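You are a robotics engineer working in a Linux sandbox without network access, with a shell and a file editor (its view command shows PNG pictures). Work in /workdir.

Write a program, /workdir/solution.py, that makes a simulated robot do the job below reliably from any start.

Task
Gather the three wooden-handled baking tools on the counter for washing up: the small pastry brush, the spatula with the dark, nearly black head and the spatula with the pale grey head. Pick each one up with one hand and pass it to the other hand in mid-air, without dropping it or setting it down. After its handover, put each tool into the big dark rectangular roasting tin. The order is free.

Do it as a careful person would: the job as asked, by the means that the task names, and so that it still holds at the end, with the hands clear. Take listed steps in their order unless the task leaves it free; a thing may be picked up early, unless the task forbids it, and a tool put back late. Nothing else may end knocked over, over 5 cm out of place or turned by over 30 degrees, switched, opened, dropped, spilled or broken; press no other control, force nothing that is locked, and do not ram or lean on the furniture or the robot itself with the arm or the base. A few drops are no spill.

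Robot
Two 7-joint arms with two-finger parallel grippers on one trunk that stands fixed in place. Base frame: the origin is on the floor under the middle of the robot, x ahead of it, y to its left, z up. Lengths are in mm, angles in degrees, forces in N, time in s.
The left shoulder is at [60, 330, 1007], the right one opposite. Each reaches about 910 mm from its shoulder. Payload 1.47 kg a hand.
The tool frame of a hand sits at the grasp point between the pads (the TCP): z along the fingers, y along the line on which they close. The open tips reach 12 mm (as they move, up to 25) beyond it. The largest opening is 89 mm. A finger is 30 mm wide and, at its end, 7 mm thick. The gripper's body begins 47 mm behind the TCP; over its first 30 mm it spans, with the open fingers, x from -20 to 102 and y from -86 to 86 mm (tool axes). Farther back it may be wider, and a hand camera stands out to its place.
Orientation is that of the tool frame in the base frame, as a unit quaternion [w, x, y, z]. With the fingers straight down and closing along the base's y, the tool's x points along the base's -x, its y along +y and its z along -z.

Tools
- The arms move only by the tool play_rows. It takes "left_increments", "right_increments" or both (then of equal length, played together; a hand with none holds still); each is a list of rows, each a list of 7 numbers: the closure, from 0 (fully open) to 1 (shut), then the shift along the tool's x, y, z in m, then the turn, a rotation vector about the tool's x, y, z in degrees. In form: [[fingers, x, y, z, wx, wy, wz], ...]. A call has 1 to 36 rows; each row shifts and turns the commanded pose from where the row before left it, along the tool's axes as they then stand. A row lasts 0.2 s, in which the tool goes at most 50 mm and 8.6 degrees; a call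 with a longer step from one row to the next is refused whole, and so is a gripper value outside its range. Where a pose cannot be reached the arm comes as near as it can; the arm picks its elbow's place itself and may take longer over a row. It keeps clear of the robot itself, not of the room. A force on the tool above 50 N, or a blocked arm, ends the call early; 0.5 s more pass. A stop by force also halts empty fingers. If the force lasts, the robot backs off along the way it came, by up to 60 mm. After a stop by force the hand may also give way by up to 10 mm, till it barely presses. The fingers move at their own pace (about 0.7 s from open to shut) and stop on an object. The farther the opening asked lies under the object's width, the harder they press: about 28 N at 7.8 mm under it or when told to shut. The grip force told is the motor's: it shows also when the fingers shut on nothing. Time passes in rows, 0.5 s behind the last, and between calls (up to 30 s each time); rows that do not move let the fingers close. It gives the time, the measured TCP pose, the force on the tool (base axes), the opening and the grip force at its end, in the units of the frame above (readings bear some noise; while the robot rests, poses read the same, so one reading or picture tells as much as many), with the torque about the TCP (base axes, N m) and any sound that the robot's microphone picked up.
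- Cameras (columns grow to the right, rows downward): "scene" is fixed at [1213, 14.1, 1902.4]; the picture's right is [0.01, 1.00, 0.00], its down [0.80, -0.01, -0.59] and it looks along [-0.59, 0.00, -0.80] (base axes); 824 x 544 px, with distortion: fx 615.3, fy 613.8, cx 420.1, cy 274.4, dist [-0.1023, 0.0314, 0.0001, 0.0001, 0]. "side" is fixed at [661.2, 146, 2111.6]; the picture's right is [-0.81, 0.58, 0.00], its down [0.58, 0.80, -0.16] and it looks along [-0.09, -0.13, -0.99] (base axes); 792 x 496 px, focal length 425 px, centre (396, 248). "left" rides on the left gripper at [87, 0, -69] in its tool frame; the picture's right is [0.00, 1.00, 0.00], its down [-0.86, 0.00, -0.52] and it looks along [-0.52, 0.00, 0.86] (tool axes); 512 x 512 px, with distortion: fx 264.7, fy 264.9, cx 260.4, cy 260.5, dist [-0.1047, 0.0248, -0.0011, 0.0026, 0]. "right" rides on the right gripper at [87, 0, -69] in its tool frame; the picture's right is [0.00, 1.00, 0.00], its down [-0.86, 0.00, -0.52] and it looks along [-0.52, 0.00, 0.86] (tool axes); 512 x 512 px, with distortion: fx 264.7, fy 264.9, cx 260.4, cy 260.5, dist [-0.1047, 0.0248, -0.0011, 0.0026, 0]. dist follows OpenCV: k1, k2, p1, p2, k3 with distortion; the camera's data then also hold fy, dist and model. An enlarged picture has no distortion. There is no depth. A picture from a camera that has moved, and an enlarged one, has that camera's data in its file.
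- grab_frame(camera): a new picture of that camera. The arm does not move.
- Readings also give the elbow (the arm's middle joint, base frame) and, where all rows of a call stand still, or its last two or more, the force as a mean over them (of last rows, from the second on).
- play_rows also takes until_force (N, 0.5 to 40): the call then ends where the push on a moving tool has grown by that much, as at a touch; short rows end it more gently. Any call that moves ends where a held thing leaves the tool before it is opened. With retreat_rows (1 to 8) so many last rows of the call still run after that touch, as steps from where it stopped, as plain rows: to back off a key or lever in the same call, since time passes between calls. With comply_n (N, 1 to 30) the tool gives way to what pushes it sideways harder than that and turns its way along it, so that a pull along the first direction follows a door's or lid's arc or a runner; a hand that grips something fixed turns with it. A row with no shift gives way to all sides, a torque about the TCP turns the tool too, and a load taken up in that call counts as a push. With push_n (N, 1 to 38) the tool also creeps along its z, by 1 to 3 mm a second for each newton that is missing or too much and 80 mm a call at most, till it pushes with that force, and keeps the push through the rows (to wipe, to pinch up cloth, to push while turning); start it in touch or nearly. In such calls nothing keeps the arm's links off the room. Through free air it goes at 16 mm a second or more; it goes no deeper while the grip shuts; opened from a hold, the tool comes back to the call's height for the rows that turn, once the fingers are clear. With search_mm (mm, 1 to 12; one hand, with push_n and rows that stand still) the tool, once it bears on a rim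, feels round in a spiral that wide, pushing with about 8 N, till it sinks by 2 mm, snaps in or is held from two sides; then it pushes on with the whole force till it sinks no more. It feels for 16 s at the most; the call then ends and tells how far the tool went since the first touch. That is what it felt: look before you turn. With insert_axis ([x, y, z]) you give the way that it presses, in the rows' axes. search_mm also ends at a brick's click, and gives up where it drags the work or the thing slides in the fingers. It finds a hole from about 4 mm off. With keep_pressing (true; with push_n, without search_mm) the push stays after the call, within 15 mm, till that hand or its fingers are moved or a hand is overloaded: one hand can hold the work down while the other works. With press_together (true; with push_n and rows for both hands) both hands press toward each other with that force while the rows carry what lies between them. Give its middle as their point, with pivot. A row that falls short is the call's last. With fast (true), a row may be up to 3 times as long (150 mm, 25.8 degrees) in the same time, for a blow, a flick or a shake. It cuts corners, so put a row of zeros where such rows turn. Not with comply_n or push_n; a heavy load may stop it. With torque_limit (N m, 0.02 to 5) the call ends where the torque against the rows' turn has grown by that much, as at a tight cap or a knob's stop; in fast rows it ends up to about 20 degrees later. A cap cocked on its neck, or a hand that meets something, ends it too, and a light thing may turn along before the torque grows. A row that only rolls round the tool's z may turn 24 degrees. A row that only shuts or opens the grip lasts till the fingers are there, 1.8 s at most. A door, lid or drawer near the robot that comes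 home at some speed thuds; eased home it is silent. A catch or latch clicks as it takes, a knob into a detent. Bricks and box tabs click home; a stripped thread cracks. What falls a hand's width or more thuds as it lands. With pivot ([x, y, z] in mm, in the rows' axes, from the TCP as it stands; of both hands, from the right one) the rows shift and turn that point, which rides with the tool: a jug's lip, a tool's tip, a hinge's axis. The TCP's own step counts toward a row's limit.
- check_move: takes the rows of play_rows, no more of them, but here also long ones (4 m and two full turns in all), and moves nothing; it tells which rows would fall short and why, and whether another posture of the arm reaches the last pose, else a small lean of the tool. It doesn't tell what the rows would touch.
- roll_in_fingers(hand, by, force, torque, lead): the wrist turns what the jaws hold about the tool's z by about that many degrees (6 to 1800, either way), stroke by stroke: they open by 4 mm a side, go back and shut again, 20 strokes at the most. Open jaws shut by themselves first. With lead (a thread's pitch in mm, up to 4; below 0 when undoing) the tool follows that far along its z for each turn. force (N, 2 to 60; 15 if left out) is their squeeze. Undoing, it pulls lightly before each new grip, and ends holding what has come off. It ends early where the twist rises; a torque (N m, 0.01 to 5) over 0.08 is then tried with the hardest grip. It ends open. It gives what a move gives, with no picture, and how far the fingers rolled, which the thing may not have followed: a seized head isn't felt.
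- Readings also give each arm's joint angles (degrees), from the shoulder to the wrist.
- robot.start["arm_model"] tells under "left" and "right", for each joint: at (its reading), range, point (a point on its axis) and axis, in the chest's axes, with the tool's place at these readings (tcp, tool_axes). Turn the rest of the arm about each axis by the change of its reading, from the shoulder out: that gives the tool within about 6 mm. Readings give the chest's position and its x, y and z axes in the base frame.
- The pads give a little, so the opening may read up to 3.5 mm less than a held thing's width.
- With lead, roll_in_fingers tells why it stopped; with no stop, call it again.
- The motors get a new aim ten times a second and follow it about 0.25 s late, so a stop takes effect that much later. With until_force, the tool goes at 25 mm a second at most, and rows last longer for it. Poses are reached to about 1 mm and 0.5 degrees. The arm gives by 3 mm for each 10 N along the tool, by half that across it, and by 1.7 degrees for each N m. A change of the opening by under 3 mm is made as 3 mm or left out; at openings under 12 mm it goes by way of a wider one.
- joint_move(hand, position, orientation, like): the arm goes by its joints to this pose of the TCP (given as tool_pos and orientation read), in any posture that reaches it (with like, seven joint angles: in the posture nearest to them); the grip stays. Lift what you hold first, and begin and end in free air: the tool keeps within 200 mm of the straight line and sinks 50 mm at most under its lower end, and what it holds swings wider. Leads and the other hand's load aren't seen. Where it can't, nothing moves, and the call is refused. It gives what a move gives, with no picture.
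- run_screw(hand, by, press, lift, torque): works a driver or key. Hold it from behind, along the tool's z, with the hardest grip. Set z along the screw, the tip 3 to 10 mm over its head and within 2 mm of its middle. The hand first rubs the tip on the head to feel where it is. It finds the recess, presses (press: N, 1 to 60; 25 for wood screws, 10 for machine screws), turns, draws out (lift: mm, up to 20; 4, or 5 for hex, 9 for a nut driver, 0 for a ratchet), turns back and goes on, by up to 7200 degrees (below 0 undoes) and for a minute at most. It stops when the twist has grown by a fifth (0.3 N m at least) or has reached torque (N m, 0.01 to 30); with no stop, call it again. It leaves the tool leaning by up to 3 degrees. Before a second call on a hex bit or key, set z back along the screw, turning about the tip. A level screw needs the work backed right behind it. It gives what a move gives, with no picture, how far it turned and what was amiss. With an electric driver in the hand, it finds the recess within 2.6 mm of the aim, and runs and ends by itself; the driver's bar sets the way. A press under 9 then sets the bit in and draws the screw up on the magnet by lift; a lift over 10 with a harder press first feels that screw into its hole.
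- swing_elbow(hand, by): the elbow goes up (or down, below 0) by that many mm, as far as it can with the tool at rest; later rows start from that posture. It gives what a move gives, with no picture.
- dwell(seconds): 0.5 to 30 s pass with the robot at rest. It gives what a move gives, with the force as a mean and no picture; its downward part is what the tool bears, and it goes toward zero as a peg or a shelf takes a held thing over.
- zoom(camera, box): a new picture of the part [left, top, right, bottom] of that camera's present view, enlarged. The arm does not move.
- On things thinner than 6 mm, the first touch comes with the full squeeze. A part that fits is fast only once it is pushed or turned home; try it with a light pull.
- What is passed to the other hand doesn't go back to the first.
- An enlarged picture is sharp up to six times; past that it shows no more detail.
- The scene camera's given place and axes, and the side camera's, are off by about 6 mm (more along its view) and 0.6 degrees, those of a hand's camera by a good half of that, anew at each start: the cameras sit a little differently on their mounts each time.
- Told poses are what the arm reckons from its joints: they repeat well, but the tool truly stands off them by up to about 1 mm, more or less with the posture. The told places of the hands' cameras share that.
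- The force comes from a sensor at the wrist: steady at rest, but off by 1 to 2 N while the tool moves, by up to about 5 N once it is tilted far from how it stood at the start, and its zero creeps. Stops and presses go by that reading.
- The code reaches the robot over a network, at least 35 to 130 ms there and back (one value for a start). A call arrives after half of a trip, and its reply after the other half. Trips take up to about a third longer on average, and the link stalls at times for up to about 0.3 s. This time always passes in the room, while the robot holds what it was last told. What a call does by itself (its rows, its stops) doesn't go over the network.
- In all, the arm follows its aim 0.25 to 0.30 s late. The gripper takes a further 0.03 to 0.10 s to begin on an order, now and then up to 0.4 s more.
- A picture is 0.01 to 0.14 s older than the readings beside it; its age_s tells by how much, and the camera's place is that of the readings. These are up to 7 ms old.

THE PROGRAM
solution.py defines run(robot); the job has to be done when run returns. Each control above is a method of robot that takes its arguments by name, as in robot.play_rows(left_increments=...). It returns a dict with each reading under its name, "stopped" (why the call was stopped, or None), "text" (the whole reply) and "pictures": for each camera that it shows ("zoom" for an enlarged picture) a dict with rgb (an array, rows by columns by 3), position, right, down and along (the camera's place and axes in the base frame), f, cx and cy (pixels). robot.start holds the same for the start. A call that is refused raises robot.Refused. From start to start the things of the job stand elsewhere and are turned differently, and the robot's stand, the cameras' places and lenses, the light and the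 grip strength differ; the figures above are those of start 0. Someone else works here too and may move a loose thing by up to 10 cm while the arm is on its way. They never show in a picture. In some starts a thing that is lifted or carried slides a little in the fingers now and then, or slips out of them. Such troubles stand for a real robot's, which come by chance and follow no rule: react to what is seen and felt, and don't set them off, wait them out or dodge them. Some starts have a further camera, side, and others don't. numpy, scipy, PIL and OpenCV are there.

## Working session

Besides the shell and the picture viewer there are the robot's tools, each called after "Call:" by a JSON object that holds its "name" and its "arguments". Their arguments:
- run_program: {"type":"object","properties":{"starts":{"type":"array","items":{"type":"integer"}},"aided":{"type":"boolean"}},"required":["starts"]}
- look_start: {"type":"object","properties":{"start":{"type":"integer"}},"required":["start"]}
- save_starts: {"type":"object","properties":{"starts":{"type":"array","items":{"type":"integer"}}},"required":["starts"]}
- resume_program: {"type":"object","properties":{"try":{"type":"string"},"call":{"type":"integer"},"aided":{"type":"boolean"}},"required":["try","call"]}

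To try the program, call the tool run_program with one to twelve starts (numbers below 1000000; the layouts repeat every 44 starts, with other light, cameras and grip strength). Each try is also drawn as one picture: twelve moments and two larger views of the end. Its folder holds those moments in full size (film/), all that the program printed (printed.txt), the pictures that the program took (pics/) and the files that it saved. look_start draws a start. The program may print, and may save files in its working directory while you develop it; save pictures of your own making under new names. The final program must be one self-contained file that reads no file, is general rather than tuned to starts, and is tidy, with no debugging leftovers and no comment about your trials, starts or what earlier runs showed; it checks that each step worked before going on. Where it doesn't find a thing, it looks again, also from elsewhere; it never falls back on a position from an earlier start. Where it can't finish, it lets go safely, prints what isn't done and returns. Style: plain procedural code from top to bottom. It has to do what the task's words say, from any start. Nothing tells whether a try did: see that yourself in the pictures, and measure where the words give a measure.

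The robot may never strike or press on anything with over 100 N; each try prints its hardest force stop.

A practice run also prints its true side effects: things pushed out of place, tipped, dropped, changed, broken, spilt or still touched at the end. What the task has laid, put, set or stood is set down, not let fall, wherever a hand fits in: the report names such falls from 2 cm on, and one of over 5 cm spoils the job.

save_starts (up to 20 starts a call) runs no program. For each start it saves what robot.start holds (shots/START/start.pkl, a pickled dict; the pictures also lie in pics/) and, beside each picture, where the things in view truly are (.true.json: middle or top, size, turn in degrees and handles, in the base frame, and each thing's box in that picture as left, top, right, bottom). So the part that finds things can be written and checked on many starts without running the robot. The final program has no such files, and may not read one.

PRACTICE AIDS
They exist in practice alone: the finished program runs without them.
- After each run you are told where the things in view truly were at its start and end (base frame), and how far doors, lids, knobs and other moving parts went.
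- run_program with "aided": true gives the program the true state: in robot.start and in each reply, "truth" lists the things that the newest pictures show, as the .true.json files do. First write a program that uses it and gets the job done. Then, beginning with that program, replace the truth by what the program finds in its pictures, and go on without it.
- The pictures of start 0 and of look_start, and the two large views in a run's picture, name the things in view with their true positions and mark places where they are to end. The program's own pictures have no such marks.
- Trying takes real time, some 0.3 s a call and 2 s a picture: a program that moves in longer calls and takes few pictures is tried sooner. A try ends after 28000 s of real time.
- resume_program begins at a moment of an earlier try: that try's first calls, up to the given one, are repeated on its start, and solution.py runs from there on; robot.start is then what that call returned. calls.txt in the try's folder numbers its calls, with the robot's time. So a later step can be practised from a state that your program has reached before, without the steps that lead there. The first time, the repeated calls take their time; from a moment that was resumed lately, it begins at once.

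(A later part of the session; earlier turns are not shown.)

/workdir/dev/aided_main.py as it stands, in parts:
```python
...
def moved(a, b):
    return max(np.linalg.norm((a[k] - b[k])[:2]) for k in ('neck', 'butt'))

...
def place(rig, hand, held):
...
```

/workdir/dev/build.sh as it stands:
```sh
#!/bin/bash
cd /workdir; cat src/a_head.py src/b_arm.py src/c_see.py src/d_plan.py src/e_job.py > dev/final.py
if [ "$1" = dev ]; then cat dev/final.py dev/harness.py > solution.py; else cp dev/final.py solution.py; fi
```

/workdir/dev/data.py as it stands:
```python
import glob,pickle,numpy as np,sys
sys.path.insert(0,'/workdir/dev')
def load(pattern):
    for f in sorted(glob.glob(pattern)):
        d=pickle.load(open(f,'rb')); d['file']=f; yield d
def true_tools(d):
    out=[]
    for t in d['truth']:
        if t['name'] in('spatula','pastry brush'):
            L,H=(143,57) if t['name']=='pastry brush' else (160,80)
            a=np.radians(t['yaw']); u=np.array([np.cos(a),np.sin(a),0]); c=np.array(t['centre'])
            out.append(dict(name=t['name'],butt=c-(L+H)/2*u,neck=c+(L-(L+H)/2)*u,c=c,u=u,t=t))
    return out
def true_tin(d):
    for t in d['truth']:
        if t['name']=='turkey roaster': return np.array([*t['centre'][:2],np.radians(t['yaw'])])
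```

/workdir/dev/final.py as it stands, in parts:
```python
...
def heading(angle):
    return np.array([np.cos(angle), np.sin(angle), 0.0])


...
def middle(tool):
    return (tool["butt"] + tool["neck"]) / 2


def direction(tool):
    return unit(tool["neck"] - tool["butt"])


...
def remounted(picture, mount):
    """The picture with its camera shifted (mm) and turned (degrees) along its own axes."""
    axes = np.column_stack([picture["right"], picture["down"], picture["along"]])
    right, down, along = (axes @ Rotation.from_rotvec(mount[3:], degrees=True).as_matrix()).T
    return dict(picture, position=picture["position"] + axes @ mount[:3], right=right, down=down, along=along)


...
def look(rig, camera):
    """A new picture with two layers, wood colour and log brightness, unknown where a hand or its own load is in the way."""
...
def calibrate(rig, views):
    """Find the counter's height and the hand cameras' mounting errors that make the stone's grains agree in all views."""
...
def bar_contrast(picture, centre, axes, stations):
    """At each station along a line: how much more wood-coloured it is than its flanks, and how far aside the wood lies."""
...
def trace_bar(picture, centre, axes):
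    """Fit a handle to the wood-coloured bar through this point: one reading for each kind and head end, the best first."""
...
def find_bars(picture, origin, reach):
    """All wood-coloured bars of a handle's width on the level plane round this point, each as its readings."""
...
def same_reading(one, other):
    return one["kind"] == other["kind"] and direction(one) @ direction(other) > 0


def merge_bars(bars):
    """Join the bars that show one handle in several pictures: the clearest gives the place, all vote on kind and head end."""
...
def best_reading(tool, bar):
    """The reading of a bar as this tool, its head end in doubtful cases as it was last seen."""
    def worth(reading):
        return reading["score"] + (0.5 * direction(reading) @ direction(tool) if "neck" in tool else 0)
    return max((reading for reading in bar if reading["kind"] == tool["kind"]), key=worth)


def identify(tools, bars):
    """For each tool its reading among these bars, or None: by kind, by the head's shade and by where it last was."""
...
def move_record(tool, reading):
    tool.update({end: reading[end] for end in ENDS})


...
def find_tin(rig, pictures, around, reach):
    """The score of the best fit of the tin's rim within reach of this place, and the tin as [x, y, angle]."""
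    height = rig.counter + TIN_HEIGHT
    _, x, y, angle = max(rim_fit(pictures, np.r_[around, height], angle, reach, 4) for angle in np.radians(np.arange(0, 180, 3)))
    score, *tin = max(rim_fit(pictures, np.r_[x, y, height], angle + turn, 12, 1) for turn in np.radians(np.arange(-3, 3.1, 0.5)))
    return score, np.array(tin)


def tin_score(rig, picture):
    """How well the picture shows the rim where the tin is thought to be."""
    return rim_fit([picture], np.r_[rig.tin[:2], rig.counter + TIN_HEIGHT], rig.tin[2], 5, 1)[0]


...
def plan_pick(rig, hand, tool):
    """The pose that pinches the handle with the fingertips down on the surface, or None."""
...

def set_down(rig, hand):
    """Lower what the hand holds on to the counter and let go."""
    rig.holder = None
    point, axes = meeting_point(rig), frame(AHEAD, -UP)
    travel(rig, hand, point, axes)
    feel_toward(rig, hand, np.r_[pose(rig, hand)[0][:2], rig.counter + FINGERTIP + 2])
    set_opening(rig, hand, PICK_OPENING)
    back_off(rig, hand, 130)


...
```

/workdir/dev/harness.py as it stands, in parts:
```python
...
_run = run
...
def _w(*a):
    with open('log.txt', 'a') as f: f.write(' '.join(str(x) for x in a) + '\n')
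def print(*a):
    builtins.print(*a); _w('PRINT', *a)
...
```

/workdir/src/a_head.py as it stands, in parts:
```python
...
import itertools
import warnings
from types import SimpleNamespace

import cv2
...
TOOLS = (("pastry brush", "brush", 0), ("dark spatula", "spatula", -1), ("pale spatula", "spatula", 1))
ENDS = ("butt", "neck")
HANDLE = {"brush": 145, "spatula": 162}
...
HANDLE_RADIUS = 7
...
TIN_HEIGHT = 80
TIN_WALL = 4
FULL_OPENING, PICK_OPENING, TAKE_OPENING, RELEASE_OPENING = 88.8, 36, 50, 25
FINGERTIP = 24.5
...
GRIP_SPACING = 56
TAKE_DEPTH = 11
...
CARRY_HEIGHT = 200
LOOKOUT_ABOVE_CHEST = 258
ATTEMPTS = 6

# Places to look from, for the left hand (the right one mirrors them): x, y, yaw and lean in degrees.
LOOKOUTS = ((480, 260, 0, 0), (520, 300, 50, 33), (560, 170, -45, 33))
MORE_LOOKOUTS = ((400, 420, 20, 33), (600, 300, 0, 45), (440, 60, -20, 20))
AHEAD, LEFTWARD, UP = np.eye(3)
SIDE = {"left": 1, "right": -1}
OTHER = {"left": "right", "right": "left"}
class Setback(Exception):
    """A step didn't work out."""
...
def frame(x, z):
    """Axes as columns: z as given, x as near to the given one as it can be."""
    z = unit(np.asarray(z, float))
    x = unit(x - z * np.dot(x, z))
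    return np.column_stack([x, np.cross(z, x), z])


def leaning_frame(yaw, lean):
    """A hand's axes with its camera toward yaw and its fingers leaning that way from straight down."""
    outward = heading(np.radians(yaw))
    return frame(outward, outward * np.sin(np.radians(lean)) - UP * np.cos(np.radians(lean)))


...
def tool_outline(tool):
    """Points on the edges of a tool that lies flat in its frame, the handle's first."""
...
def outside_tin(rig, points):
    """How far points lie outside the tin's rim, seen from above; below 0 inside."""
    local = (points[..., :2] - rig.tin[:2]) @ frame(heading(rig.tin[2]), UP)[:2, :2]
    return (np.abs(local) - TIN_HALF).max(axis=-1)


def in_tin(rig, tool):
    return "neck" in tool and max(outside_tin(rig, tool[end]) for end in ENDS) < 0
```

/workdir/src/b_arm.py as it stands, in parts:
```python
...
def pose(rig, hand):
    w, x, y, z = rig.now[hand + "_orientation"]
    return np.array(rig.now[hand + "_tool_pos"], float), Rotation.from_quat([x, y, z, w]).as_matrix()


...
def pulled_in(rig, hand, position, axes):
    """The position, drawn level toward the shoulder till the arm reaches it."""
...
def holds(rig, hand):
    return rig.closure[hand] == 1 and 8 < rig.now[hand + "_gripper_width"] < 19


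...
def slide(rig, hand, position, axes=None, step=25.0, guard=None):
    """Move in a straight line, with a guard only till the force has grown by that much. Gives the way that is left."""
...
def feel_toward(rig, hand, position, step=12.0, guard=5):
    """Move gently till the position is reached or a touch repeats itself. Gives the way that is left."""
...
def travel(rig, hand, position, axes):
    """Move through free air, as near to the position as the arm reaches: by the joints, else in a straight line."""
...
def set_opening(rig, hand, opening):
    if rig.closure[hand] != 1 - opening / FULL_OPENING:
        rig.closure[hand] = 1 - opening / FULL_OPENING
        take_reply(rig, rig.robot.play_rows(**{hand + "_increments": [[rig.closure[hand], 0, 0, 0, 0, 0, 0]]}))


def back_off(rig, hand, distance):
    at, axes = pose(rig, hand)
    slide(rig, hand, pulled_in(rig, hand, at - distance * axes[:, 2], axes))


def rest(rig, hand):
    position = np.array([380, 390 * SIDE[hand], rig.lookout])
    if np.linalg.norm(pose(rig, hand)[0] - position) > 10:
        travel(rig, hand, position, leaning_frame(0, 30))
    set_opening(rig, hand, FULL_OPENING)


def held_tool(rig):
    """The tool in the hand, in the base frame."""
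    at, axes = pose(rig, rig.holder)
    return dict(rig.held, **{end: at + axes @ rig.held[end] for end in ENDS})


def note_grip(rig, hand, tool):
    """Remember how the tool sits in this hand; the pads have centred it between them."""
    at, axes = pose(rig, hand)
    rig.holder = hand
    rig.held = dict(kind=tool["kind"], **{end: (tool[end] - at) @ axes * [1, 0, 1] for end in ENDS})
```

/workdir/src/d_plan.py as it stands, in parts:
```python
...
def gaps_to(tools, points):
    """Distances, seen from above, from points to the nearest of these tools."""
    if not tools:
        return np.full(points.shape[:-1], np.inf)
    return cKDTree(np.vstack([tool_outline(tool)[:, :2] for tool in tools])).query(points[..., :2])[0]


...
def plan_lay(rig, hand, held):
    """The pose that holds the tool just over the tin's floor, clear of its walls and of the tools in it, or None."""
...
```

```bash
cd /workdir && cat > dev/plan2.py <<'EOF'
import sys,pickle,json,time
sys.path.insert(0,'/workdir/dev')
from data import *
exec(open('/workdir/dev/final.py').read())
warnings.simplefilter('ignore')
def mk(i):
    s=pickle.load(open(f'/workdir/shots/{i}/start.pkl','rb')); T=json.load(open(f'/workdir/shots/{i}/pics/000_scene.true.json'))['things']
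    d=dict(truth=T)
    tools=[dict(name=t['name'],kind='brush' if 'brush' in t['name'] else 'spatula',butt=t['butt'],neck=t['neck'],done=False,blocked=[]) for t in true_tools(d)]
    return SimpleNamespace(robot=SimpleNamespace(start=s),now=s,counter=915.,tools=tools,tin=true_tin(d))
def lean(R): return int(np.degrees(np.arccos(-R[2,2])))
if __name__=='__main__':
  rng=np.random.default_rng(0)
  fails=0;n=0;both=0
  for i in range(32):
    rig=mk(i); out=[]; t0=time.time()
    for tool in rig.tools:
        p=plan_pick(rig,'left',tool)
        if p is None: out.append('NONE'); continue
        sg=(tool['neck']-p[0])@direction(tool)
        f=0
        for k in range(6):
            a=rng.uniform(0,2*np.pi); sh=100*heading(a); t2=dict(tool,butt=tool['butt']+sh,neck=tool['neck']+sh)
            r2=SimpleNamespace(**vars(rig)); r2.tools=[t2]
            n+=1
            if plan_pick(r2,'left',t2) is None:
                f+=1; fails+=1
                if plan_pick(r2,'right',t2) is None: both+=1
        out.append(f"{np.round(middle(tool)[:2]).astype(int).tolist()} lean {lean(p[1])} s {sg:.0f} f{f}")
    print(i,' | '.join(out),round(time.time()-t0,1))
  print(fails,both,n)
EOF
python3 dev/plan2.py
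```

```text
0 [811, 153] lean 10 s 26 f0 | [511, 128] lean 0 s 30 f0 | [684, 324] lean 0 s 30 f0 2.8
1 [645, 8] lean 4 s 32 f0 | [617, 174] lean 0 s 30 f0 | [558, 439] lean 0 s 30 f0 2.8
2 [583, 190] lean 0 s 30 f0 | [412, 195] lean 0 s 30 f0 | [403, 362] lean 0 s 30 f0 2.6
3 [724, -118] lean 14 s 131 f1 | [515, 162] lean 0 s 30 f0 | [844, 203] lean 20 s 98 f0 3.0
4 [802, 88] lean 22 s 21 f2 | [542, 345] lean 0 s 30 f0 | [744, 400] lean 1 s 30 f0 3.0
5 [737, -88] lean 21 s 30 f6 | [469, 110] lean 0 s 30 f0 | [670, 155] lean 0 s 42 f0 3.6
6 [726, -164] lean 24 s 114 f2 | [523, 67] lean 0 s 30 f0 | [725, 150] lean 9 s 45 f0 2.7
7 [723, -65] lean 10 s 26 f0 | [438, 33] lean 0 s 30 f0 | [539, 336] lean 0 s 30 f0 2.9
8 [590, -81] lean 0 s 30 f2 | [647, 166] lean 0 s 30 f0 | [786, 376] lean 0 s 30 f0 3.0
9 [799, 41] lean 15 s 24 f0 | [481, 55] lean 0 s 30 f0 | [840, 429] lean 10 s 26 f0 3.0
10 [822, 143] lean 15 s 24 f0 | [652, 200] lean 0 s 30 f0 | [540, 169] lean 0 s 30 f0 2.8
11 [771, -49] lean 15 s 24 f0 | [451, 55] lean 0 s 30 f0 | [655, 104] lean 0 s 42 f0 3.0
12 [494, -120] lean 0 s 30 f0 | [642, 85] lean 0 s 30 f0 | [442, 234] lean 0 s 30 f0 2.8
13 [710, 128] lean 1 s 30 f0 | [485, 17] lean 0 s 30 f0 | [613, 175] lean 0 s 30 f0 3.0
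14 [787, -27] lean 20 s 22 f0 | [499, 279] lean 0 s 30 f0 | [696, 293] lean 0 s 30 f0 2.9
15 [580, -50] lean 0 s 42 f0 | [523, 205] lean 0 s 30 f0 | [716, 264] lean 0 s 30 f0 3.1
16 [691, 37] lean 9 s 45 f0 | [536, 170] lean 0 s 30 f0 | [719, 371] lean 4 s 32 f0 2.9
17 [463, -19] lean 0 s 30 f0 | [459, 277] lean 0 s 30 f0 | [727, 126] lean 3 s 42 f0 2.9
18 [667, 85] lean 0 s 30 f0 | [507, 85] lean 0 s 30 f0 | [487, 365] lean 0 s 30 f0 2.7
19 [527, -117] lean 0 s 30 f0 | [530, 56] lean 0 s 30 f0 | [579, 395] lean 0 s 30 f0 2.8
20 [751, -32] lean 20 s 110 f2 | [434, 251] lean 0 s 30 f0 | [787, 432] lean 8 s 30 f0 2.8
21 [812, 142] lean 20 s 22 f0 | [460, 28] lean 0 s 30 f2 | [465, 453] lean 0 s 30 f0 3.0
22 [486, 55] lean 0 s 30 f0 | [583, 231] lean 0 s 30 f0 | [804, 214] lean 14 s 26 f2 3.0
23 [783, -59] lean 20 s 22 f2 | [699, 246] lean 0 s 42 f0 | [494, 169] lean 0 s 30 f0 3.2
24 [591, -24] lean 0 s 30 f0 | [512, 353] lean 0 s 30 f0 | [667, 355] lean 0 s 30 f0 2.7
25 [667, 60] lean 0 s 30 f0 | [452, 59] lean 0 s 30 f0 | [651, 316] lean 0 s 30 f0 3.0
26 [555, -57] lean 0 s 30 f0 | [555, 194] lean 0 s 30 f0 | [724, 258] lean 0 s 30 f0 2.6
27 [680, 22] lean 5 s 56 f0 | [487, -22] lean 0 s 30 f0 | [743, 349] lean 0 s 30 f0 2.8
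28 [536, -28] lean 0 s 30 f0 | [732, 62] lean 9 s 56 f0 | [502, 204] lean 0 s 30 f0 2.6
29 [449, 153] lean 0 s 30 f0 | [660, 113] lean 0 s 30 f0 | [801, 300] lean 11 s 26 f0 2.7
30 [817, 85] lean 21 s 111 f2 | [699, -29] lean 4 s 28 f1 | [689, 358] lean 0 s 30 f0 2.9
31 [670, -53] lean 10 s 58 f0 | [583, -89] lean 0 s 30 f0 | [613, 264] lean 0 s 30 f0 2.6
24 11 576
```

```bash
cd /workdir && cat > dev/moves.py <<'EOF'
import sys; sys.path.insert(0,'/workdir/dev')
from data import *
import glob
for run in sorted(glob.glob(sys.argv[1])):
    last={}
    print(run)
    for d in load(run+'/data/*.pkl'):
        for t in d['truth']:
            if t['name'] not in ('spatula','pastry brush','turkey roaster'): continue
            c=np.array(t['centre']); L=last.setdefault(t['name'],[])
            if c[2]>960: continue
            if not any(np.linalg.norm(c-o)<4 for o in L):
                L.append(c); print('  ',d['file'].split('/')[-1],t['name'],c.astype(int).tolist(),t['yaw'])
EOF
python3 dev/moves.py 'runs/010_start*'; python3 dev/moves.py 'runs/005_start0'; ls runs
```

```text
runs/010_start0
   001_right_lookfrom.pkl pastry brush [784, 144, 923] -161.0
   001_right_lookfrom.pkl turkey roaster [618, -323, 955] 14.0
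   001_right_lookfrom.pkl spatula [516, 88, 922] -83.0
   001_right_lookfrom.pkl spatula [716, 349, 922] 38.0
   014_right_lookovertin.pkl pastry brush [607, -282, 927] -166.0
   020_right_lookovertin.pkl spatula [630, -361, 926] 15.0
   026_right_lookovertin.pkl spatula [645, -313, 927] 15.0
runs/010_start1
   001_right_lookfrom.pkl pastry brush [645, -20, 923] -90.0
   001_right_lookfrom.pkl turkey roaster [675, -264, 955] 178.0
   001_right_lookfrom.pkl spatula [655, 187, 922] 19.0
   001_right_lookfrom.pkl spatula [518, 444, 922] 173.0
   013_right_lookovertin.pkl pastry brush [673, -302, 927] -2.0
   019_right_lookovertin.pkl spatula [682, -221, 926] -2.0
   026_right_lookovertin.pkl spatula [651, -262, 926] 178.0
002_start0
004_start0
005_start14
005_start2
005_start20
005_start21
005_start22
005_start25
005_start28
005_start3
005_start30
005_start4
005_start5
005_start9
006_start14
007_start14
008_start14
009_start1
009_start10
009_start11
009_start12
009_start13
009_start2
009_start21
009_start4
009_start6
009_start7
009_start8
009_start9
010_start0
010_start1
```

```bash
cd /workdir && python3 dev/moves.py 'runs/004_start0'; python3 dev/moves.py 'runs/005_start4'; cat runs/002_start0/printed.txt | head -30; cat runs/004_start0/printed.txt | head -20; head -30 runs/004_start0/calls.txt | cut -c1-150
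```

```text
runs/004_start0
runs/005_start4
   001_right_survey.pkl pastry brush [800, 116, 923] 94.0
   001_right_survey.pkl turkey roaster [530, -148, 955] 135.0
   001_right_survey.pkl spatula [509, 367, 922] 146.0
   001_right_survey.pkl spatula [734, 439, 922] 104.0
   010_right_laid.pkl pastry brush [520, -210, 927] 136.0
   012_left_low.pkl spatula [503, 295, 922] 154.0
   023_right_laid.pkl spatula [572, -121, 926] 135.0
   031_right_laid.pkl spatula [515, -134, 926] 135.0
/workdir/runs/002_start0 ['Refused', 'start']
[{'name': 'pastry brush', 'centre': [784.0, 144.0, 923.0], 'size': [200.0, 38.0, 16.0], 'yaw': -161.0, 'tilt': 0, 'foot_top_z': [914.0, 931.0]}, {'name': 'turkey roaster', 'centre': [618.0, -323.0, 955.0], 'size': [340.0, 250.0, 80.0], 'yaw': 14.0, 'tilt': 0, 'foot_top_z': [915.0, 995.0]}, {'name': 'spatula', 'centre': [516.0, 88.0, 922.0], 'size': [240.0, 52.0, 14.0], 'yaw': -83.0, 'tilt': 6, 'foot_top_z': [912.0, 932.0]}, {'name': 'spatula', 'centre': [716.0, 349.0, 922.0], 'size': [240.0, 52.0, 14.0], 'yaw': 38.0, 'tilt': 6, 'foot_top_z': [912.0, 932.0]}]
4.559315204620361 dict_keys(['stopped', 'text', 't', 'left_tool_pos', 'left_orientation', 'left_ft_force', 'left_ft_torque', 'left_gripper_width', 'left_gripper_force', 'left_joint angles', 'left_elbow', 'left hand out of reach, approached as far as the arm can', 'right_tool_pos', 'right_orientation', 'right_ft_force', 'right_ft_torque', 'right_gripper_width', 'right_gripper_force', 'right_joint angles', 'right_elbow', "left joints allow a turn about the tool's z of", 'chest position', 'chest axes', 'truth', 'pictures']) []
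t: 3.2
left_tool_pos: [432.3, 243.7, 1162.4]
left_orientation: [0.001, 0.619, 0.785, -0.001]
left_ft_force: [0.1, -0.1, -0.1]
left_ft_torque: [0.01, 0.01, 0.0]
left_gripper_width: 88.8
left_gripper_force: 0.0
left_joint angles: [155.6, -83.4, -23.6, 90.4, -73.1, 155.3, -175.3]
left_elbow: [328.9, 429.0, 1088.1]
left hand out of reach, approached as far as the arm can: row 12 (row 12: the arm would meet the robot's body; short by 11.0 mm and 6.0 degrees)
right_tool_pos: [308.4, -86.2, 1251.4]
right_orientation: [-0.001, 0.001, 1.0, 0.0]
right_ft_force: [0.1, -0.4, 0.0]
right_ft_torque: [0.05, 0.01, 0.01]
right_gripper_width: 88.8
right_gripper_force: 0.0
right_joint angles: [39.7, -14.0, 3.6, 83.1, 1.0, 111.0, -136.5]
right_elbow: [42.0, -339.9, 1304.0]
left joints allow a turn about the tool's z of: [0.0, -360.0]
chest position: [0.0, -0.1, 1007.1]
chest axes: [[1.0, -0.0001, 0.0], [0.0001, 1.0, 0.0], [0.0, 0.0, 1.0]]
 t 6.4 right [400.6, -300.1, 1250.8] [-0.001, 0.706, 0.708, 0.001] F [-0.1, 0.2, -0.3] T [-0.05, -0.02, 0.01] w 88.8 0.0 q [16.8, -15.5, -8.7, 84.5, -2.3, 110.8, -82.5] el [35.0, -346.1, 1303.0] STOP None
 t 7.3 left [432.2, 244.1, 1162.6] [0.001, 0.619, 0.785, -0.001] F [0.1, -0.3, 0.0] T [0.05, 0.02, 0.0] w 88.8 0.1 q [155.6, -83.4, -23.6, 90.4, -73.1, 155.3, -175.3] el [329.0, 429.1, 1089.1] STOP None
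c=0 t 9.3 left [432.2, 244.1, 1162.6] [0.001, 0.619, 0.785, -0.001] F [0.3, -0.2, 0.2] T [0.02, 0.04, 0.0] w 88.8 0.0 q [155.6, -83.4, -23.6, 90.4, -73.1, 155.3, -175.3] el [329.0, 429.1, 1089.1] STOP None
touch t 50.5 left [432.2, 244.0, 1161.9] [0.001, 0.623, 0.783, -0.001] F [0.0, 0.2, -0.3] T [-0.03, -0.01, 0.0] w 88.8 0.0 q [156.4, -83.9, -22.9, 90.5, -73.6, 156.1, -175.3] el [329.9, 425.8, 1086.0] STOP None
t: 50.5
left_tool_pos: [432.2, 244.0, 1161.9]
like [ 7.8  6.9  0.  95.  -0.  78.1  7.8] 0.0
jm t 3.8 left [570.5, 260.5, 1049.7] [0.0, 1.0, 0.002, -0.002] F [-0.1, 0.0, -0.2] T [0.0, -0.02, 0.01] w 88.8 0.0 q [8.8, 7.2, -1.1, 94.6, 0.2, 78.3, 7.9] el [147.9, 318.0, 1291.1] STOP None
t: 3.8
left_tool_pos: [570.5, 260.5, 1049.7]
left_orientation: [0.0, 1.0, 0.002, -0.002]
left_ft_force: [-0.1, 0.0, -0.2]
left_ft_torque: [0.0, -0.02, 0.01]
left_gripper_width: 88.8
left_gripper_force: 0.0
left_joint angles: [8.8, 7.2, -1.1, 94.6, 0.2, 78.3, 7.9]
left_elbow: [147.9, 318.0, 1291.1]
right_tool_pos: [308.5, -86.2, 1251.3]
right_orientation: [-0.001, 0.0, 1.0, 0.0]
right_ft_force: [0.0, -0.2, -0.2]
right_ft_torque: [0.03, -0.02, 0.0]
right_gripper_width: 88.8
right_gripper_force: 0.0
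right_joint angles: [39.6, -14.0, 3.6, 83.1, 0.9, 111.0, -136.5]
right_elbow: [42.0, -339.9, 1304.0]
chest position: [0.0, -0.1, 1007.1]
1 3.8 s joint_move
2 7.3 s joint_move
3 8.6 s play_rows
4 9.4 s play_rows
5 11.5 s play_rows
6 12.3 s play_rows
7 13.7 s play_rows
8 14.7 s play_rows
9 17.5 s play_rows
10 18.3 s play_rows
11 19.1 s play_rows
12 20.0 s play_rows
13 22.4 s play_rows
14 23.2 s play_rows
15 24.0 s play_rows
16 24.9 s play_rows
17 27.1 s play_rows
18 27.9 s play_rows
19 28.8 s play_rows
20 29.6 s play_rows
21 31.7 s play_rows
22 32.5 s play_rows
23 33.9 s play_rows
24 34.8 s play_rows
25 37.2 s play_rows
26 38.2 s play_rows
27 39.8 s play_rows
28 41.2 s joint_move
29 43.9 s joint_move
30 44.0 s grab_frame
```

```bash
cd /workdir && python3 - <<'EOF'
import re
p='src/d_plan.py'; s=open(p).read()
s+='''

def plan_set_down(rig, held):
    """The pose that lays the tool lengthwise ahead on the freest part of the counter between the shoulders."""
    axes = frame(AHEAD, -UP) @ levelling(held)
    others = [tool for tool in rig.tools if "neck" in tool and tool["name"] != held["name"]]
    load = tool_outline(held) @ axes.T

    def room(position):
        return min(gaps_to(others, position + load).min(), outside_tin(rig, position + load).min(), 50) - abs(position[1]) / 20

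    height = rig.counter - min(load[:, 2].min() - HANDLE_RADIUS, -FINGERTIP - 2)
    places = (np.array([x, y, 0]) - axes @ middle(held) for x in (530, 570, 610) for y in range(-120, 121, 20))
    return max((np.r_[place[:2], height] for place in places), key=room), axes
'''
open(p,'w').write(s)
p='src/b_arm.py'; s=open(p).read()
s=s.replace('''def held_tool(rig):
    """The tool in the hand, in the base frame."""
    at, axes = pose(rig, rig.holder)
    return dict(rig.held, **{end: at + axes @ rig.held[end] for end in ENDS})
''','''def held_tool(rig):
    """The tool in the hand, in the base frame."""
    at, axes = pose(rig, rig.holder)
    return dict(rig.held, **{end: at + axes @ rig.held[end] for end in ENDS})


def levelling(held):
    """The turn of the hand about its closing line that brings the held handle on to its x."""
    along = direction(held) * np.sign(direction(held)[0])
    return frame(along, np.cross(along, LEFTWARD)).T
''')
s=s.replace('''rig.held = dict(kind=tool["kind"], **{end''','''rig.held = dict(name=tool["name"], kind=tool["kind"], **{end''')
s=s.replace('''    rig.holder = hand
    rig.held = dict(name=tool["name"], kind=tool["kind"], **{end: (tool[end] - at) @ axes * [1, 0, 1] for end in ENDS})
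''','''    rig.holder = hand
    rig.held = dict(tool, **{end: (tool[end] - at) @ axes * [1, 0, 1] for end in ENDS})
''')
open(p,'w').write(s)
p='src/a_head.py'; s=open(p).read()
s=s.replace("import warnings\n","import warnings\nfrom contextlib import suppress\n")
open(p,'w').write(s)
EOF
cat > src/e_job.py <<'EOF'


# ---------------------------------------------------------------- looking round

def tin_hand(rig):
    return "right" if rig.tin[1] < 0 else "left"


def look_over_tin(rig, hand):
    """Fit the tin's rim from straight above it; a view past a held tool has to be clearly better than what is known."""
    for _ in range(3):
        travel(rig, hand, [rig.tin[0] - 35, rig.tin[1], rig.lookout], leaning_frame(0, 33))
        picture = look(rig, hand)
        score, tin = find_tin(rig, [picture], rig.tin[:2], 150)
        if score < 0.35 or (rig.holder and score < tin_score(rig, picture) + 0.12):
            break
        shift, rig.tin = np.linalg.norm(tin[:2] - rig.tin[:2]), tin
        if shift < 30:
            break
    if tin_score(rig, picture) < 0.25:
        raise Setback("the tin doesn't show where it was thought to be")
    return picture


def survey(rig, thorough):
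    """Find the tin and the tools with both hands' cameras; if thorough, from more places and with the fixed cameras too."""
    views = []
    for hand in ("right", "left"):
        for x, y, yaw, lean in LOOKOUTS + (MORE_LOOKOUTS if thorough else ()):
            travel(rig, hand, [x, y * SIDE[hand], rig.lookout], leaning_frame(yaw * SIDE[hand], lean))
            views.append((hand, look(rig, hand)))
        rest(rig, hand)
    if rig.counter is None:
        calibrate(rig, views)
        views = [(hand, remounted(picture, rig.mounts[hand])) for hand, picture in views]
    pictures = [picture for _, picture in views]
    if thorough:
        pictures += [look(rig, camera) for camera in rig.robot.start["pictures"] if camera not in SIDE]
    rig.tin = find_tin(rig, pictures, WORKSPACE, 560)[1]
    pictures.append(look_over_tin(rig, tin_hand(rig)))
    rest(rig, tin_hand(rig))
    bars = [bar for picture in pictures for bar in find_bars(picture, np.r_[WORKSPACE, rig.counter + HANDLE_RADIUS], 750)]
    for tool, reading in zip(rig.tools, identify(rig.tools, merge_bars(bars))):
        tool["seen"] = reading is not None
        if reading:
            move_record(tool, reading)
            tool["done"] = tool["receiver"] is not None and in_tin(rig, tool)


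def find_things(rig):
    with suppress(Setback):
        survey(rig, thorough=False)
        if all(tool["seen"] for tool in rig.tools):
            return
    survey(rig, thorough=True)


# ---------------------------------------------------------------- picking up

def look_for(rig, hand, tool):
    """Look at the tool from close by and bring its record up to date."""
    bars = find_bars(look(rig, hand), np.r_[middle(tool)[:2], rig.counter + TIN_WALL * in_tin(rig, tool) + HANDLE_RADIUS], 230)
    known = [other for other in rig.tools if "neck" in other]
    reading = next(reading for other, reading in zip(known, identify(known, bars)) if other is tool)
    if reading is None or reading["cover"] < 0.55:
        raise Setback(f"the {tool['name']} isn't where it was")
    move_record(tool, reading)


def still_in_place(rig, hand, tool):
    bar = trace_bar(look(rig, hand), middle(tool), frame(direction(tool), UP))
    if not bar:
        return False
    reading = best_reading(tool, bar)
    shift = np.abs([(reading[end] - tool[end]) @ frame(direction(tool), UP) for end in ENDS]).max(axis=0)
    return reading["cover"] > 0.3 and shift[0] < 15 and shift[1] < 8


def hover_over(rig, hand, tool):
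    """Bring the fingers just over the handle, looking at it on the way and following it if it has moved."""
    for _ in range(6):
        plan = plan_pick(rig, hand, tool)
        if plan is None:
            raise Setback(f"the {hand} hand can't get at the {tool['name']}")
        position, axes = plan
        high = pulled_in(rig, hand, position - 130 * axes[:, 2], axes)
        at, turned = pose(rig, hand)
        if np.linalg.norm(at - high) > 60 or np.trace(turned.T @ axes) < 2.9:
            travel(rig, hand, high + 80 * UP, axes)
        travel(rig, hand, high, axes)
        set_opening(rig, hand, FULL_OPENING)
        look_for(rig, hand, tool)
        plan = plan_pick(rig, hand, tool)
        if plan is None or np.linalg.norm(plan[0] - position) > 25 or np.trace(plan[1].T @ axes) < 2.95:
            continue
        position, axes = plan
        set_opening(rig, hand, PICK_OPENING)
        travel(rig, hand, position - 130 * axes[:, 2], axes)
        if feel_toward(rig, hand, position - 45 * axes[:, 2]) > 4:
            tool["blocked"].append(position)
        elif still_in_place(rig, hand, tool):
            return plan
        back_off(rig, hand, 85)
    raise Setback(f"the {hand} hand found no way down to the {tool['name']}")


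def pick_up(rig, hand, tool):
    """Close the fingers on the handle, their tips down on the counter or just over the tin's thin floor, and lift it."""
    position, axes = hover_over(rig, hand, tool)
    fingers = axes[:, 2]
    aim = position + (-2.5 if in_tin(rig, tool) else 8) * fingers
    if feel_toward(rig, hand, position - 12 * fingers) < 4:
        feel_toward(rig, hand, aim, step=1.6, guard=3)
        if abs(axes[2, 1]) > 0.06:
            set_opening(rig, hand, 20)
            feel_toward(rig, hand, aim, step=1.0, guard=3)
    beyond = (pose(rig, hand)[0] - position) @ fingers
    if beyond < -5.5:
        tool["blocked"].append(position)
        raise Setback(f"something is in the fingers' way at the {tool['name']}")
    if rig.now["stopped"] and fingers[2] < -0.98 and abs(beyond) < 4 and not in_tin(rig, tool):
        rig.counter -= beyond
    set_opening(rig, hand, 0)
    if not holds(rig, hand):
        tool["blocked"].append(position)
        raise Setback(f"the {hand} hand missed the {tool['name']}")
    note_grip(rig, hand, tool)
    slide(rig, hand, position - 45 * fingers, step=12)
    back_off(rig, hand, 100)


def set_down(rig):
    """Lay the held tool on a free part of the counter."""
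    hand = rig.holder
    position, axes = plan_set_down(rig, rig.held)
    at, turned = pose(rig, hand)
    travel(rig, hand, [at[0], at[1], max(at[2], rig.counter + CARRY_HEIGHT)], turned)
    travel(rig, hand, np.r_[position[:2], rig.counter + CARRY_HEIGHT], axes)
    feel_toward(rig, hand, position)
    rig.holder = None
    set_opening(rig, hand, PICK_OPENING)
    back_off(rig, hand, 150)
    rest(rig, hand)


def take_up(rig, tool):
    """The hand that was passed the tool keeps it; else the one away from the tin picks it up, with help if it's too far."""
    hand = tool["receiver"] or OTHER[tin_hand(rig)]
    if tool["receiver"] is None and plan_pick(rig, hand, tool) is None:
        pick_up(rig, OTHER[hand], tool)
        set_down(rig)
        find_things(rig)
    pick_up(rig, hand, tool)


# ---------------------------------------------------------------- handing over

def meeting_point(rig):
    """Over the counter between the shoulders, away from the tin."""
    points = [np.array([570, y * -SIDE[tin_hand(rig)], rig.counter + CARRY_HEIGHT]) for y in range(0, 121, 30)]
    return next((point for point in points if outside_tin(rig, point) > 110), points[-1])


def gripped_at(held):
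    """How far from its neck the handle is held."""
    return held["neck"][0] / direction(held)[0]


def measure_held(rig, viewer):
    """Let the free hand's camera find how the handle sits between the other hand's fingers. Tells whether it did."""
    picture = look(rig, viewer)
    axes, tool = pose(rig, rig.holder)[1], held_tool(rig)
    grip = tool["neck"] - direction(tool) * gripped_at(rig.held)
    slants = Rotation.from_rotvec(np.arange(-45, 46, 2.5)[:, None] * axes[:, 1], degrees=True).apply(direction(tool))
    lines = [(grip + depth * axes[:, 2], frame(slant, axes[:, 1])) for slant in slants for depth in (-12, -6, 0, 6)]
    line = max(lines, key=lambda line: np.nansum(np.clip(bar_contrast(picture, *line, np.arange(-150, 151, 2.0))[0], 0, 50)))
    reading = next((reading for reading in trace_bar(picture, *line) if same_reading(reading, tool)), None)
    if reading is None or reading["cover"] < 0.35 or np.linalg.norm(np.cross(reading["neck"] - grip, direction(reading))) > 18:
        return False
    move_record(tool, reading)
    note_grip(rig, rig.holder, tool)
    return True


def present(rig):
    """Hold the tool level at the meeting point, lengthwise ahead, and have the other hand look how it sits."""
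    holder, side, centre = rig.holder, SIDE[rig.holder], meeting_point(rig)
    staging = np.array([520, centre[1] + 100 * side, centre[2]])
    if abs(pose(rig, holder)[1][2, 2]) > 0.5:
        travel(rig, holder, staging, pose(rig, holder)[1])
        travel(rig, holder, staging, frame(AHEAD, -UP) @ levelling(rig.held))
    axes = frame(AHEAD, -side * LEFTWARD) @ levelling(rig.held)
    travel(rig, holder, centre - axes @ middle(rig.held), axes)
    set_opening(rig, OTHER[holder], FULL_OPENING)
    for slant in (0.25, 0.5):
        view = frame(AHEAD, [0, slant * side, -np.sqrt(1 - slant ** 2)])
        travel(rig, OTHER[holder], centre - 135 * view[:, 2], view)
        if measure_held(rig, OTHER[holder]):
            return
    print("The handle wasn't seen in the hand; going by how it was gripped.")


def hand_over(rig, tool):
    """The other hand takes the handle beside the first, which lets go only once that grip is felt."""
    giver, taker = rig.holder, OTHER[rig.holder]
    present(rig)
    seen, gripped = held_tool(rig), gripped_at(rig.held)
    spot = gripped + GRIP_SPACING if gripped < HANDLE[tool["kind"]] / 2 else gripped - GRIP_SPACING
    across = np.cross(pose(rig, giver)[1][:, 1], direction(seen))
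    axes = frame(direction(seen) * np.sign(direction(seen)[0]), across * np.sign(across[1]) * SIDE[giver])
    position = seen["neck"] - spot * direction(seen) - TAKE_DEPTH * axes[:, 2]
    travel(rig, taker, position - 90 * axes[:, 2], axes)
    set_opening(rig, taker, TAKE_OPENING)
    slide(rig, taker, position - 60 * axes[:, 2], axes)
    if feel_toward(rig, taker, position) > 4:
        raise Setback(f"the {taker} hand met something on its way to the {tool['name']}")
    with suppress(Setback):
        set_opening(rig, taker, 0)
    if not holds(rig, taker):
        raise Setback(f"the {taker} hand missed the {tool['name']}")
    note_grip(rig, taker, seen)
    set_opening(rig, giver, TAKE_OPENING)
    back_off(rig, giver, 90)
    tool["receiver"] = taker
    rest(rig, giver)


# ---------------------------------------------------------------- laying in the tin

def hover_over_tin(rig, hand):
    """Bring the held tool just over the tin's rim, following the tin if it has moved. Gives the place to let go at."""
    for last_try in (False, True):
        look_over_tin(rig, hand)
        plan = plan_lay(rig, hand, rig.held)
        if plan is None:
            raise Setback(f"the {hand} hand can't reach into the tin")
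        position, axes = plan
        above = position + (TIN_HEIGHT + 10) * UP
        travel(rig, hand, [rig.tin[0] - 30, rig.tin[1] - 70 * SIDE[hand], rig.counter + 270], axes)
        travel(rig, hand, above + 60 * UP, axes)
        slide(rig, hand, above, axes)
        if last_try or tin_score(rig, look(rig, hand)) > 0.08:
            return position
        rise(rig, hand, 130)


def lay_in_tin(rig, tool):
    hand = rig.holder
    at, axes = pose(rig, hand)
    if abs(axes[2, 2]) < 0.5:
        at, axes = [min(at[0], 560), at[1] + 70 * SIDE[hand]], frame(AHEAD, -UP)
    travel(rig, hand, [at[0], at[1], rig.counter + CARRY_HEIGHT + 10], axes)
    position = hover_over_tin(rig, hand)
    feel_toward(rig, hand, position + 12 * UP)
    if feel_toward(rig, hand, position, step=2) > 22:
        raise Setback(f"the {tool['name']} doesn't go down into the tin")
    move_record(tool, held_tool(rig))
    rig.holder = None
    set_opening(rig, hand, RELEASE_OPENING)
    rise(rig, hand, TIN_HEIGHT + 10)
    rise(rig, hand, 90)
    set_opening(rig, hand, FULL_OPENING)
    bars = find_bars(look_over_tin(rig, hand), np.r_[rig.tin[:2], rig.counter + TIN_WALL + HANDLE_RADIUS], 260)
    rest(rig, hand)
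    laid = [other for other in rig.tools if other["done"]] + [tool]
    for other, reading in zip(laid, identify(laid, [bar for bar in bars if in_tin(rig, bar[0])])):
        if reading is None:
            raise Setback(f"the {other['name']} doesn't show in the tin")
        move_record(other, reading)
    tool["done"] = True


# ---------------------------------------------------------------- the job

def recover(rig, tool):
    """After a setback, bring the hands into free air; a hand that still holds the handle keeps it."""
    holder = rig.holder
    if holder:
        move_record(tool, held_tool(rig))
    rig.holder = None
    rig.now = rig.robot.dwell(seconds=1.0)
    for hand in sorted(SIDE, key=lambda hand: hand == holder):
        keeps = hand == holder and rig.now[hand + "_gripper_width"] > 3
        with suppress(Setback):
            if rig.closure[hand] == 1 and not keeps:
                set_opening(rig, hand, PICK_OPENING)
            if pose(rig, hand)[0][2] < rig.lookout - 100:
                back_off(rig, hand, 100)
            if not keeps:
                rest(rig, hand)
            elif holds(rig, hand) and tool["attempts"] < ATTEMPTS:
                rig.holder = hand
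            else:
                set_down(rig, hand)


def run(robot):
    warnings.simplefilter("ignore", RuntimeWarning)
    tools = [dict(name=name, kind=kind, shade=shade, seen=False, receiver=None, done=False, blocked=[], attempts=0)
             for name, kind, shade in TOOLS]
    rig = SimpleNamespace(robot=robot, now=robot.start, closure={"left": 0.0, "right": 0.0}, holder=None, held=None,
                          lookout=robot.start["chest position"][2] + LOOKOUT_ABOVE_CHEST, counter=None, mounts={},
                          tin=None, tools=tools)
    tool, unsure = None, True
    for _ in range(len(TOOLS) * ATTEMPTS + 1):
        try:
            if not rig.holder:
                if unsure:
                    find_things(rig)
                waiting = [other for other in tools if other["seen"] and not other["done"] and other["attempts"] < ATTEMPTS]
                if not waiting:
                    break
                tool = min(waiting, key=lambda other: (other["receiver"] is None, other["attempts"]))
            tool["attempts"] += 1
            if not rig.holder:
                take_up(rig, tool)
            if tool["receiver"] is None:
                hand_over(rig, tool)
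            lay_in_tin(rig, tool)
            print(f"The {tool['name']} was passed to the {tool['receiver']} hand and lies in the tin.")
            unsure = not all(other["seen"] for other in tools)
        except (Setback, robot.Refused) as setback:
            print(f"Setback: {setback}.")
            unsure = True
            recover(rig, tool)
    with suppress(Setback):
        if rig.holder:
            set_down(rig, rig.holder)
        for hand in SIDE:
            rest(rig, hand)
    for tool in tools:
        if not tool["done"]:
            print(f"Not done: the {tool['name']} " + ("isn't in the tin." if tool["seen"] else "wasn't found."))
EOF
python3 - <<'EOF'
p='/workdir/src/e_job.py'; s=open(p).read()
s=s.replace('''def set_down(rig):
    """Lay the held tool on a free part of the counter."""
    hand = rig.holder
''','''def set_down(rig, hand):
    """Lay the held tool on a free part of the counter."""
''').replace("        set_down(rig)\n","        set_down(rig, OTHER[hand])\n")
open(p,'w').write(s)
p='/workdir/src/b_arm.py'; s=open(p).read()
s=s.replace('''def rest(rig, hand):''','''def rise(rig, hand, distance):
    at, axes = pose(rig, hand)
    slide(rig, hand, pulled_in(rig, hand, at + distance * UP, axes))


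def rest(rig, hand):''')
open(p,'w').write(s)
p='/workdir/src/a_head.py'; s=open(p).read()
s=s.replace("ATTEMPTS = 6\n","WORKSPACE = np.array([650.0, 0.0])\nATTEMPTS = 6\n")
open(p,'w').write(s)
EOF
tail -5 src/d_plan.py; dev/build.sh dev; python3 -c "import solution"; python3 -m pyflakes dev/final.py 2>&1 | head
```

```text
        return min(gaps_to(others, position + load).min(), outside_tin(rig, position + load).min(), 50) - abs(position[1]) / 20

    height = rig.counter - min(load[:, 2].min() - HANDLE_RADIUS, -FINGERTIP - 2)
    places = (np.array([x, y, 0]) - axes @ middle(held) for x in (530, 570, 610) for y in range(-120, 121, 20))
    return max((np.r_[place[:2], height] for place in places), key=room), axes
python3.13: No module named pyflakes
```

```bash
cd /workdir && python3 - <<'EOF'
p='dev/harness.py'; s=open(p).read()
s=s.replace('''def run(robot):
    _run(''','''def _wrap(name, fmt):
    f = globals()[name]
    def g(*a, **k):
        r = f(*a, **k); _w('   =', name, fmt(r, *a)); return r
    globals()[name] = g
def _rd(r): return r and f"{r['kind']} {np.round(middle(r)).astype(int).tolist()} {np.degrees(np.arctan2(*direction(r)[1::-1])):.0f} sc {r['score']:.1f} cov {r['cover']:.2f} pale {r['pale']:.1f}"
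_wrap('tin_score', lambda r, *a: f'{r:.2f}')
_wrap('find_tin', lambda r, *a: f'{r[0]:.2f} {np.round(r[1] * [1, 1, 57.3], 1).tolist()}')
_wrap('identify', lambda r, t, b: f'{len(b)} bars; ' + ' | '.join(str(_rd(x)) for x in r))
_wrap('still_in_place', lambda r, *a: r)
_wrap('measure_held', lambda r, rig, v: f"{r} {np.round(rig.held['butt']).tolist()} {np.round(rig.held['neck']).tolist()}")
def run(robot):
    _run(''')
open(p,'w').write(s)
EOF
dev/build.sh dev; python3 -c "import solution"
```

```text
(no output)
```

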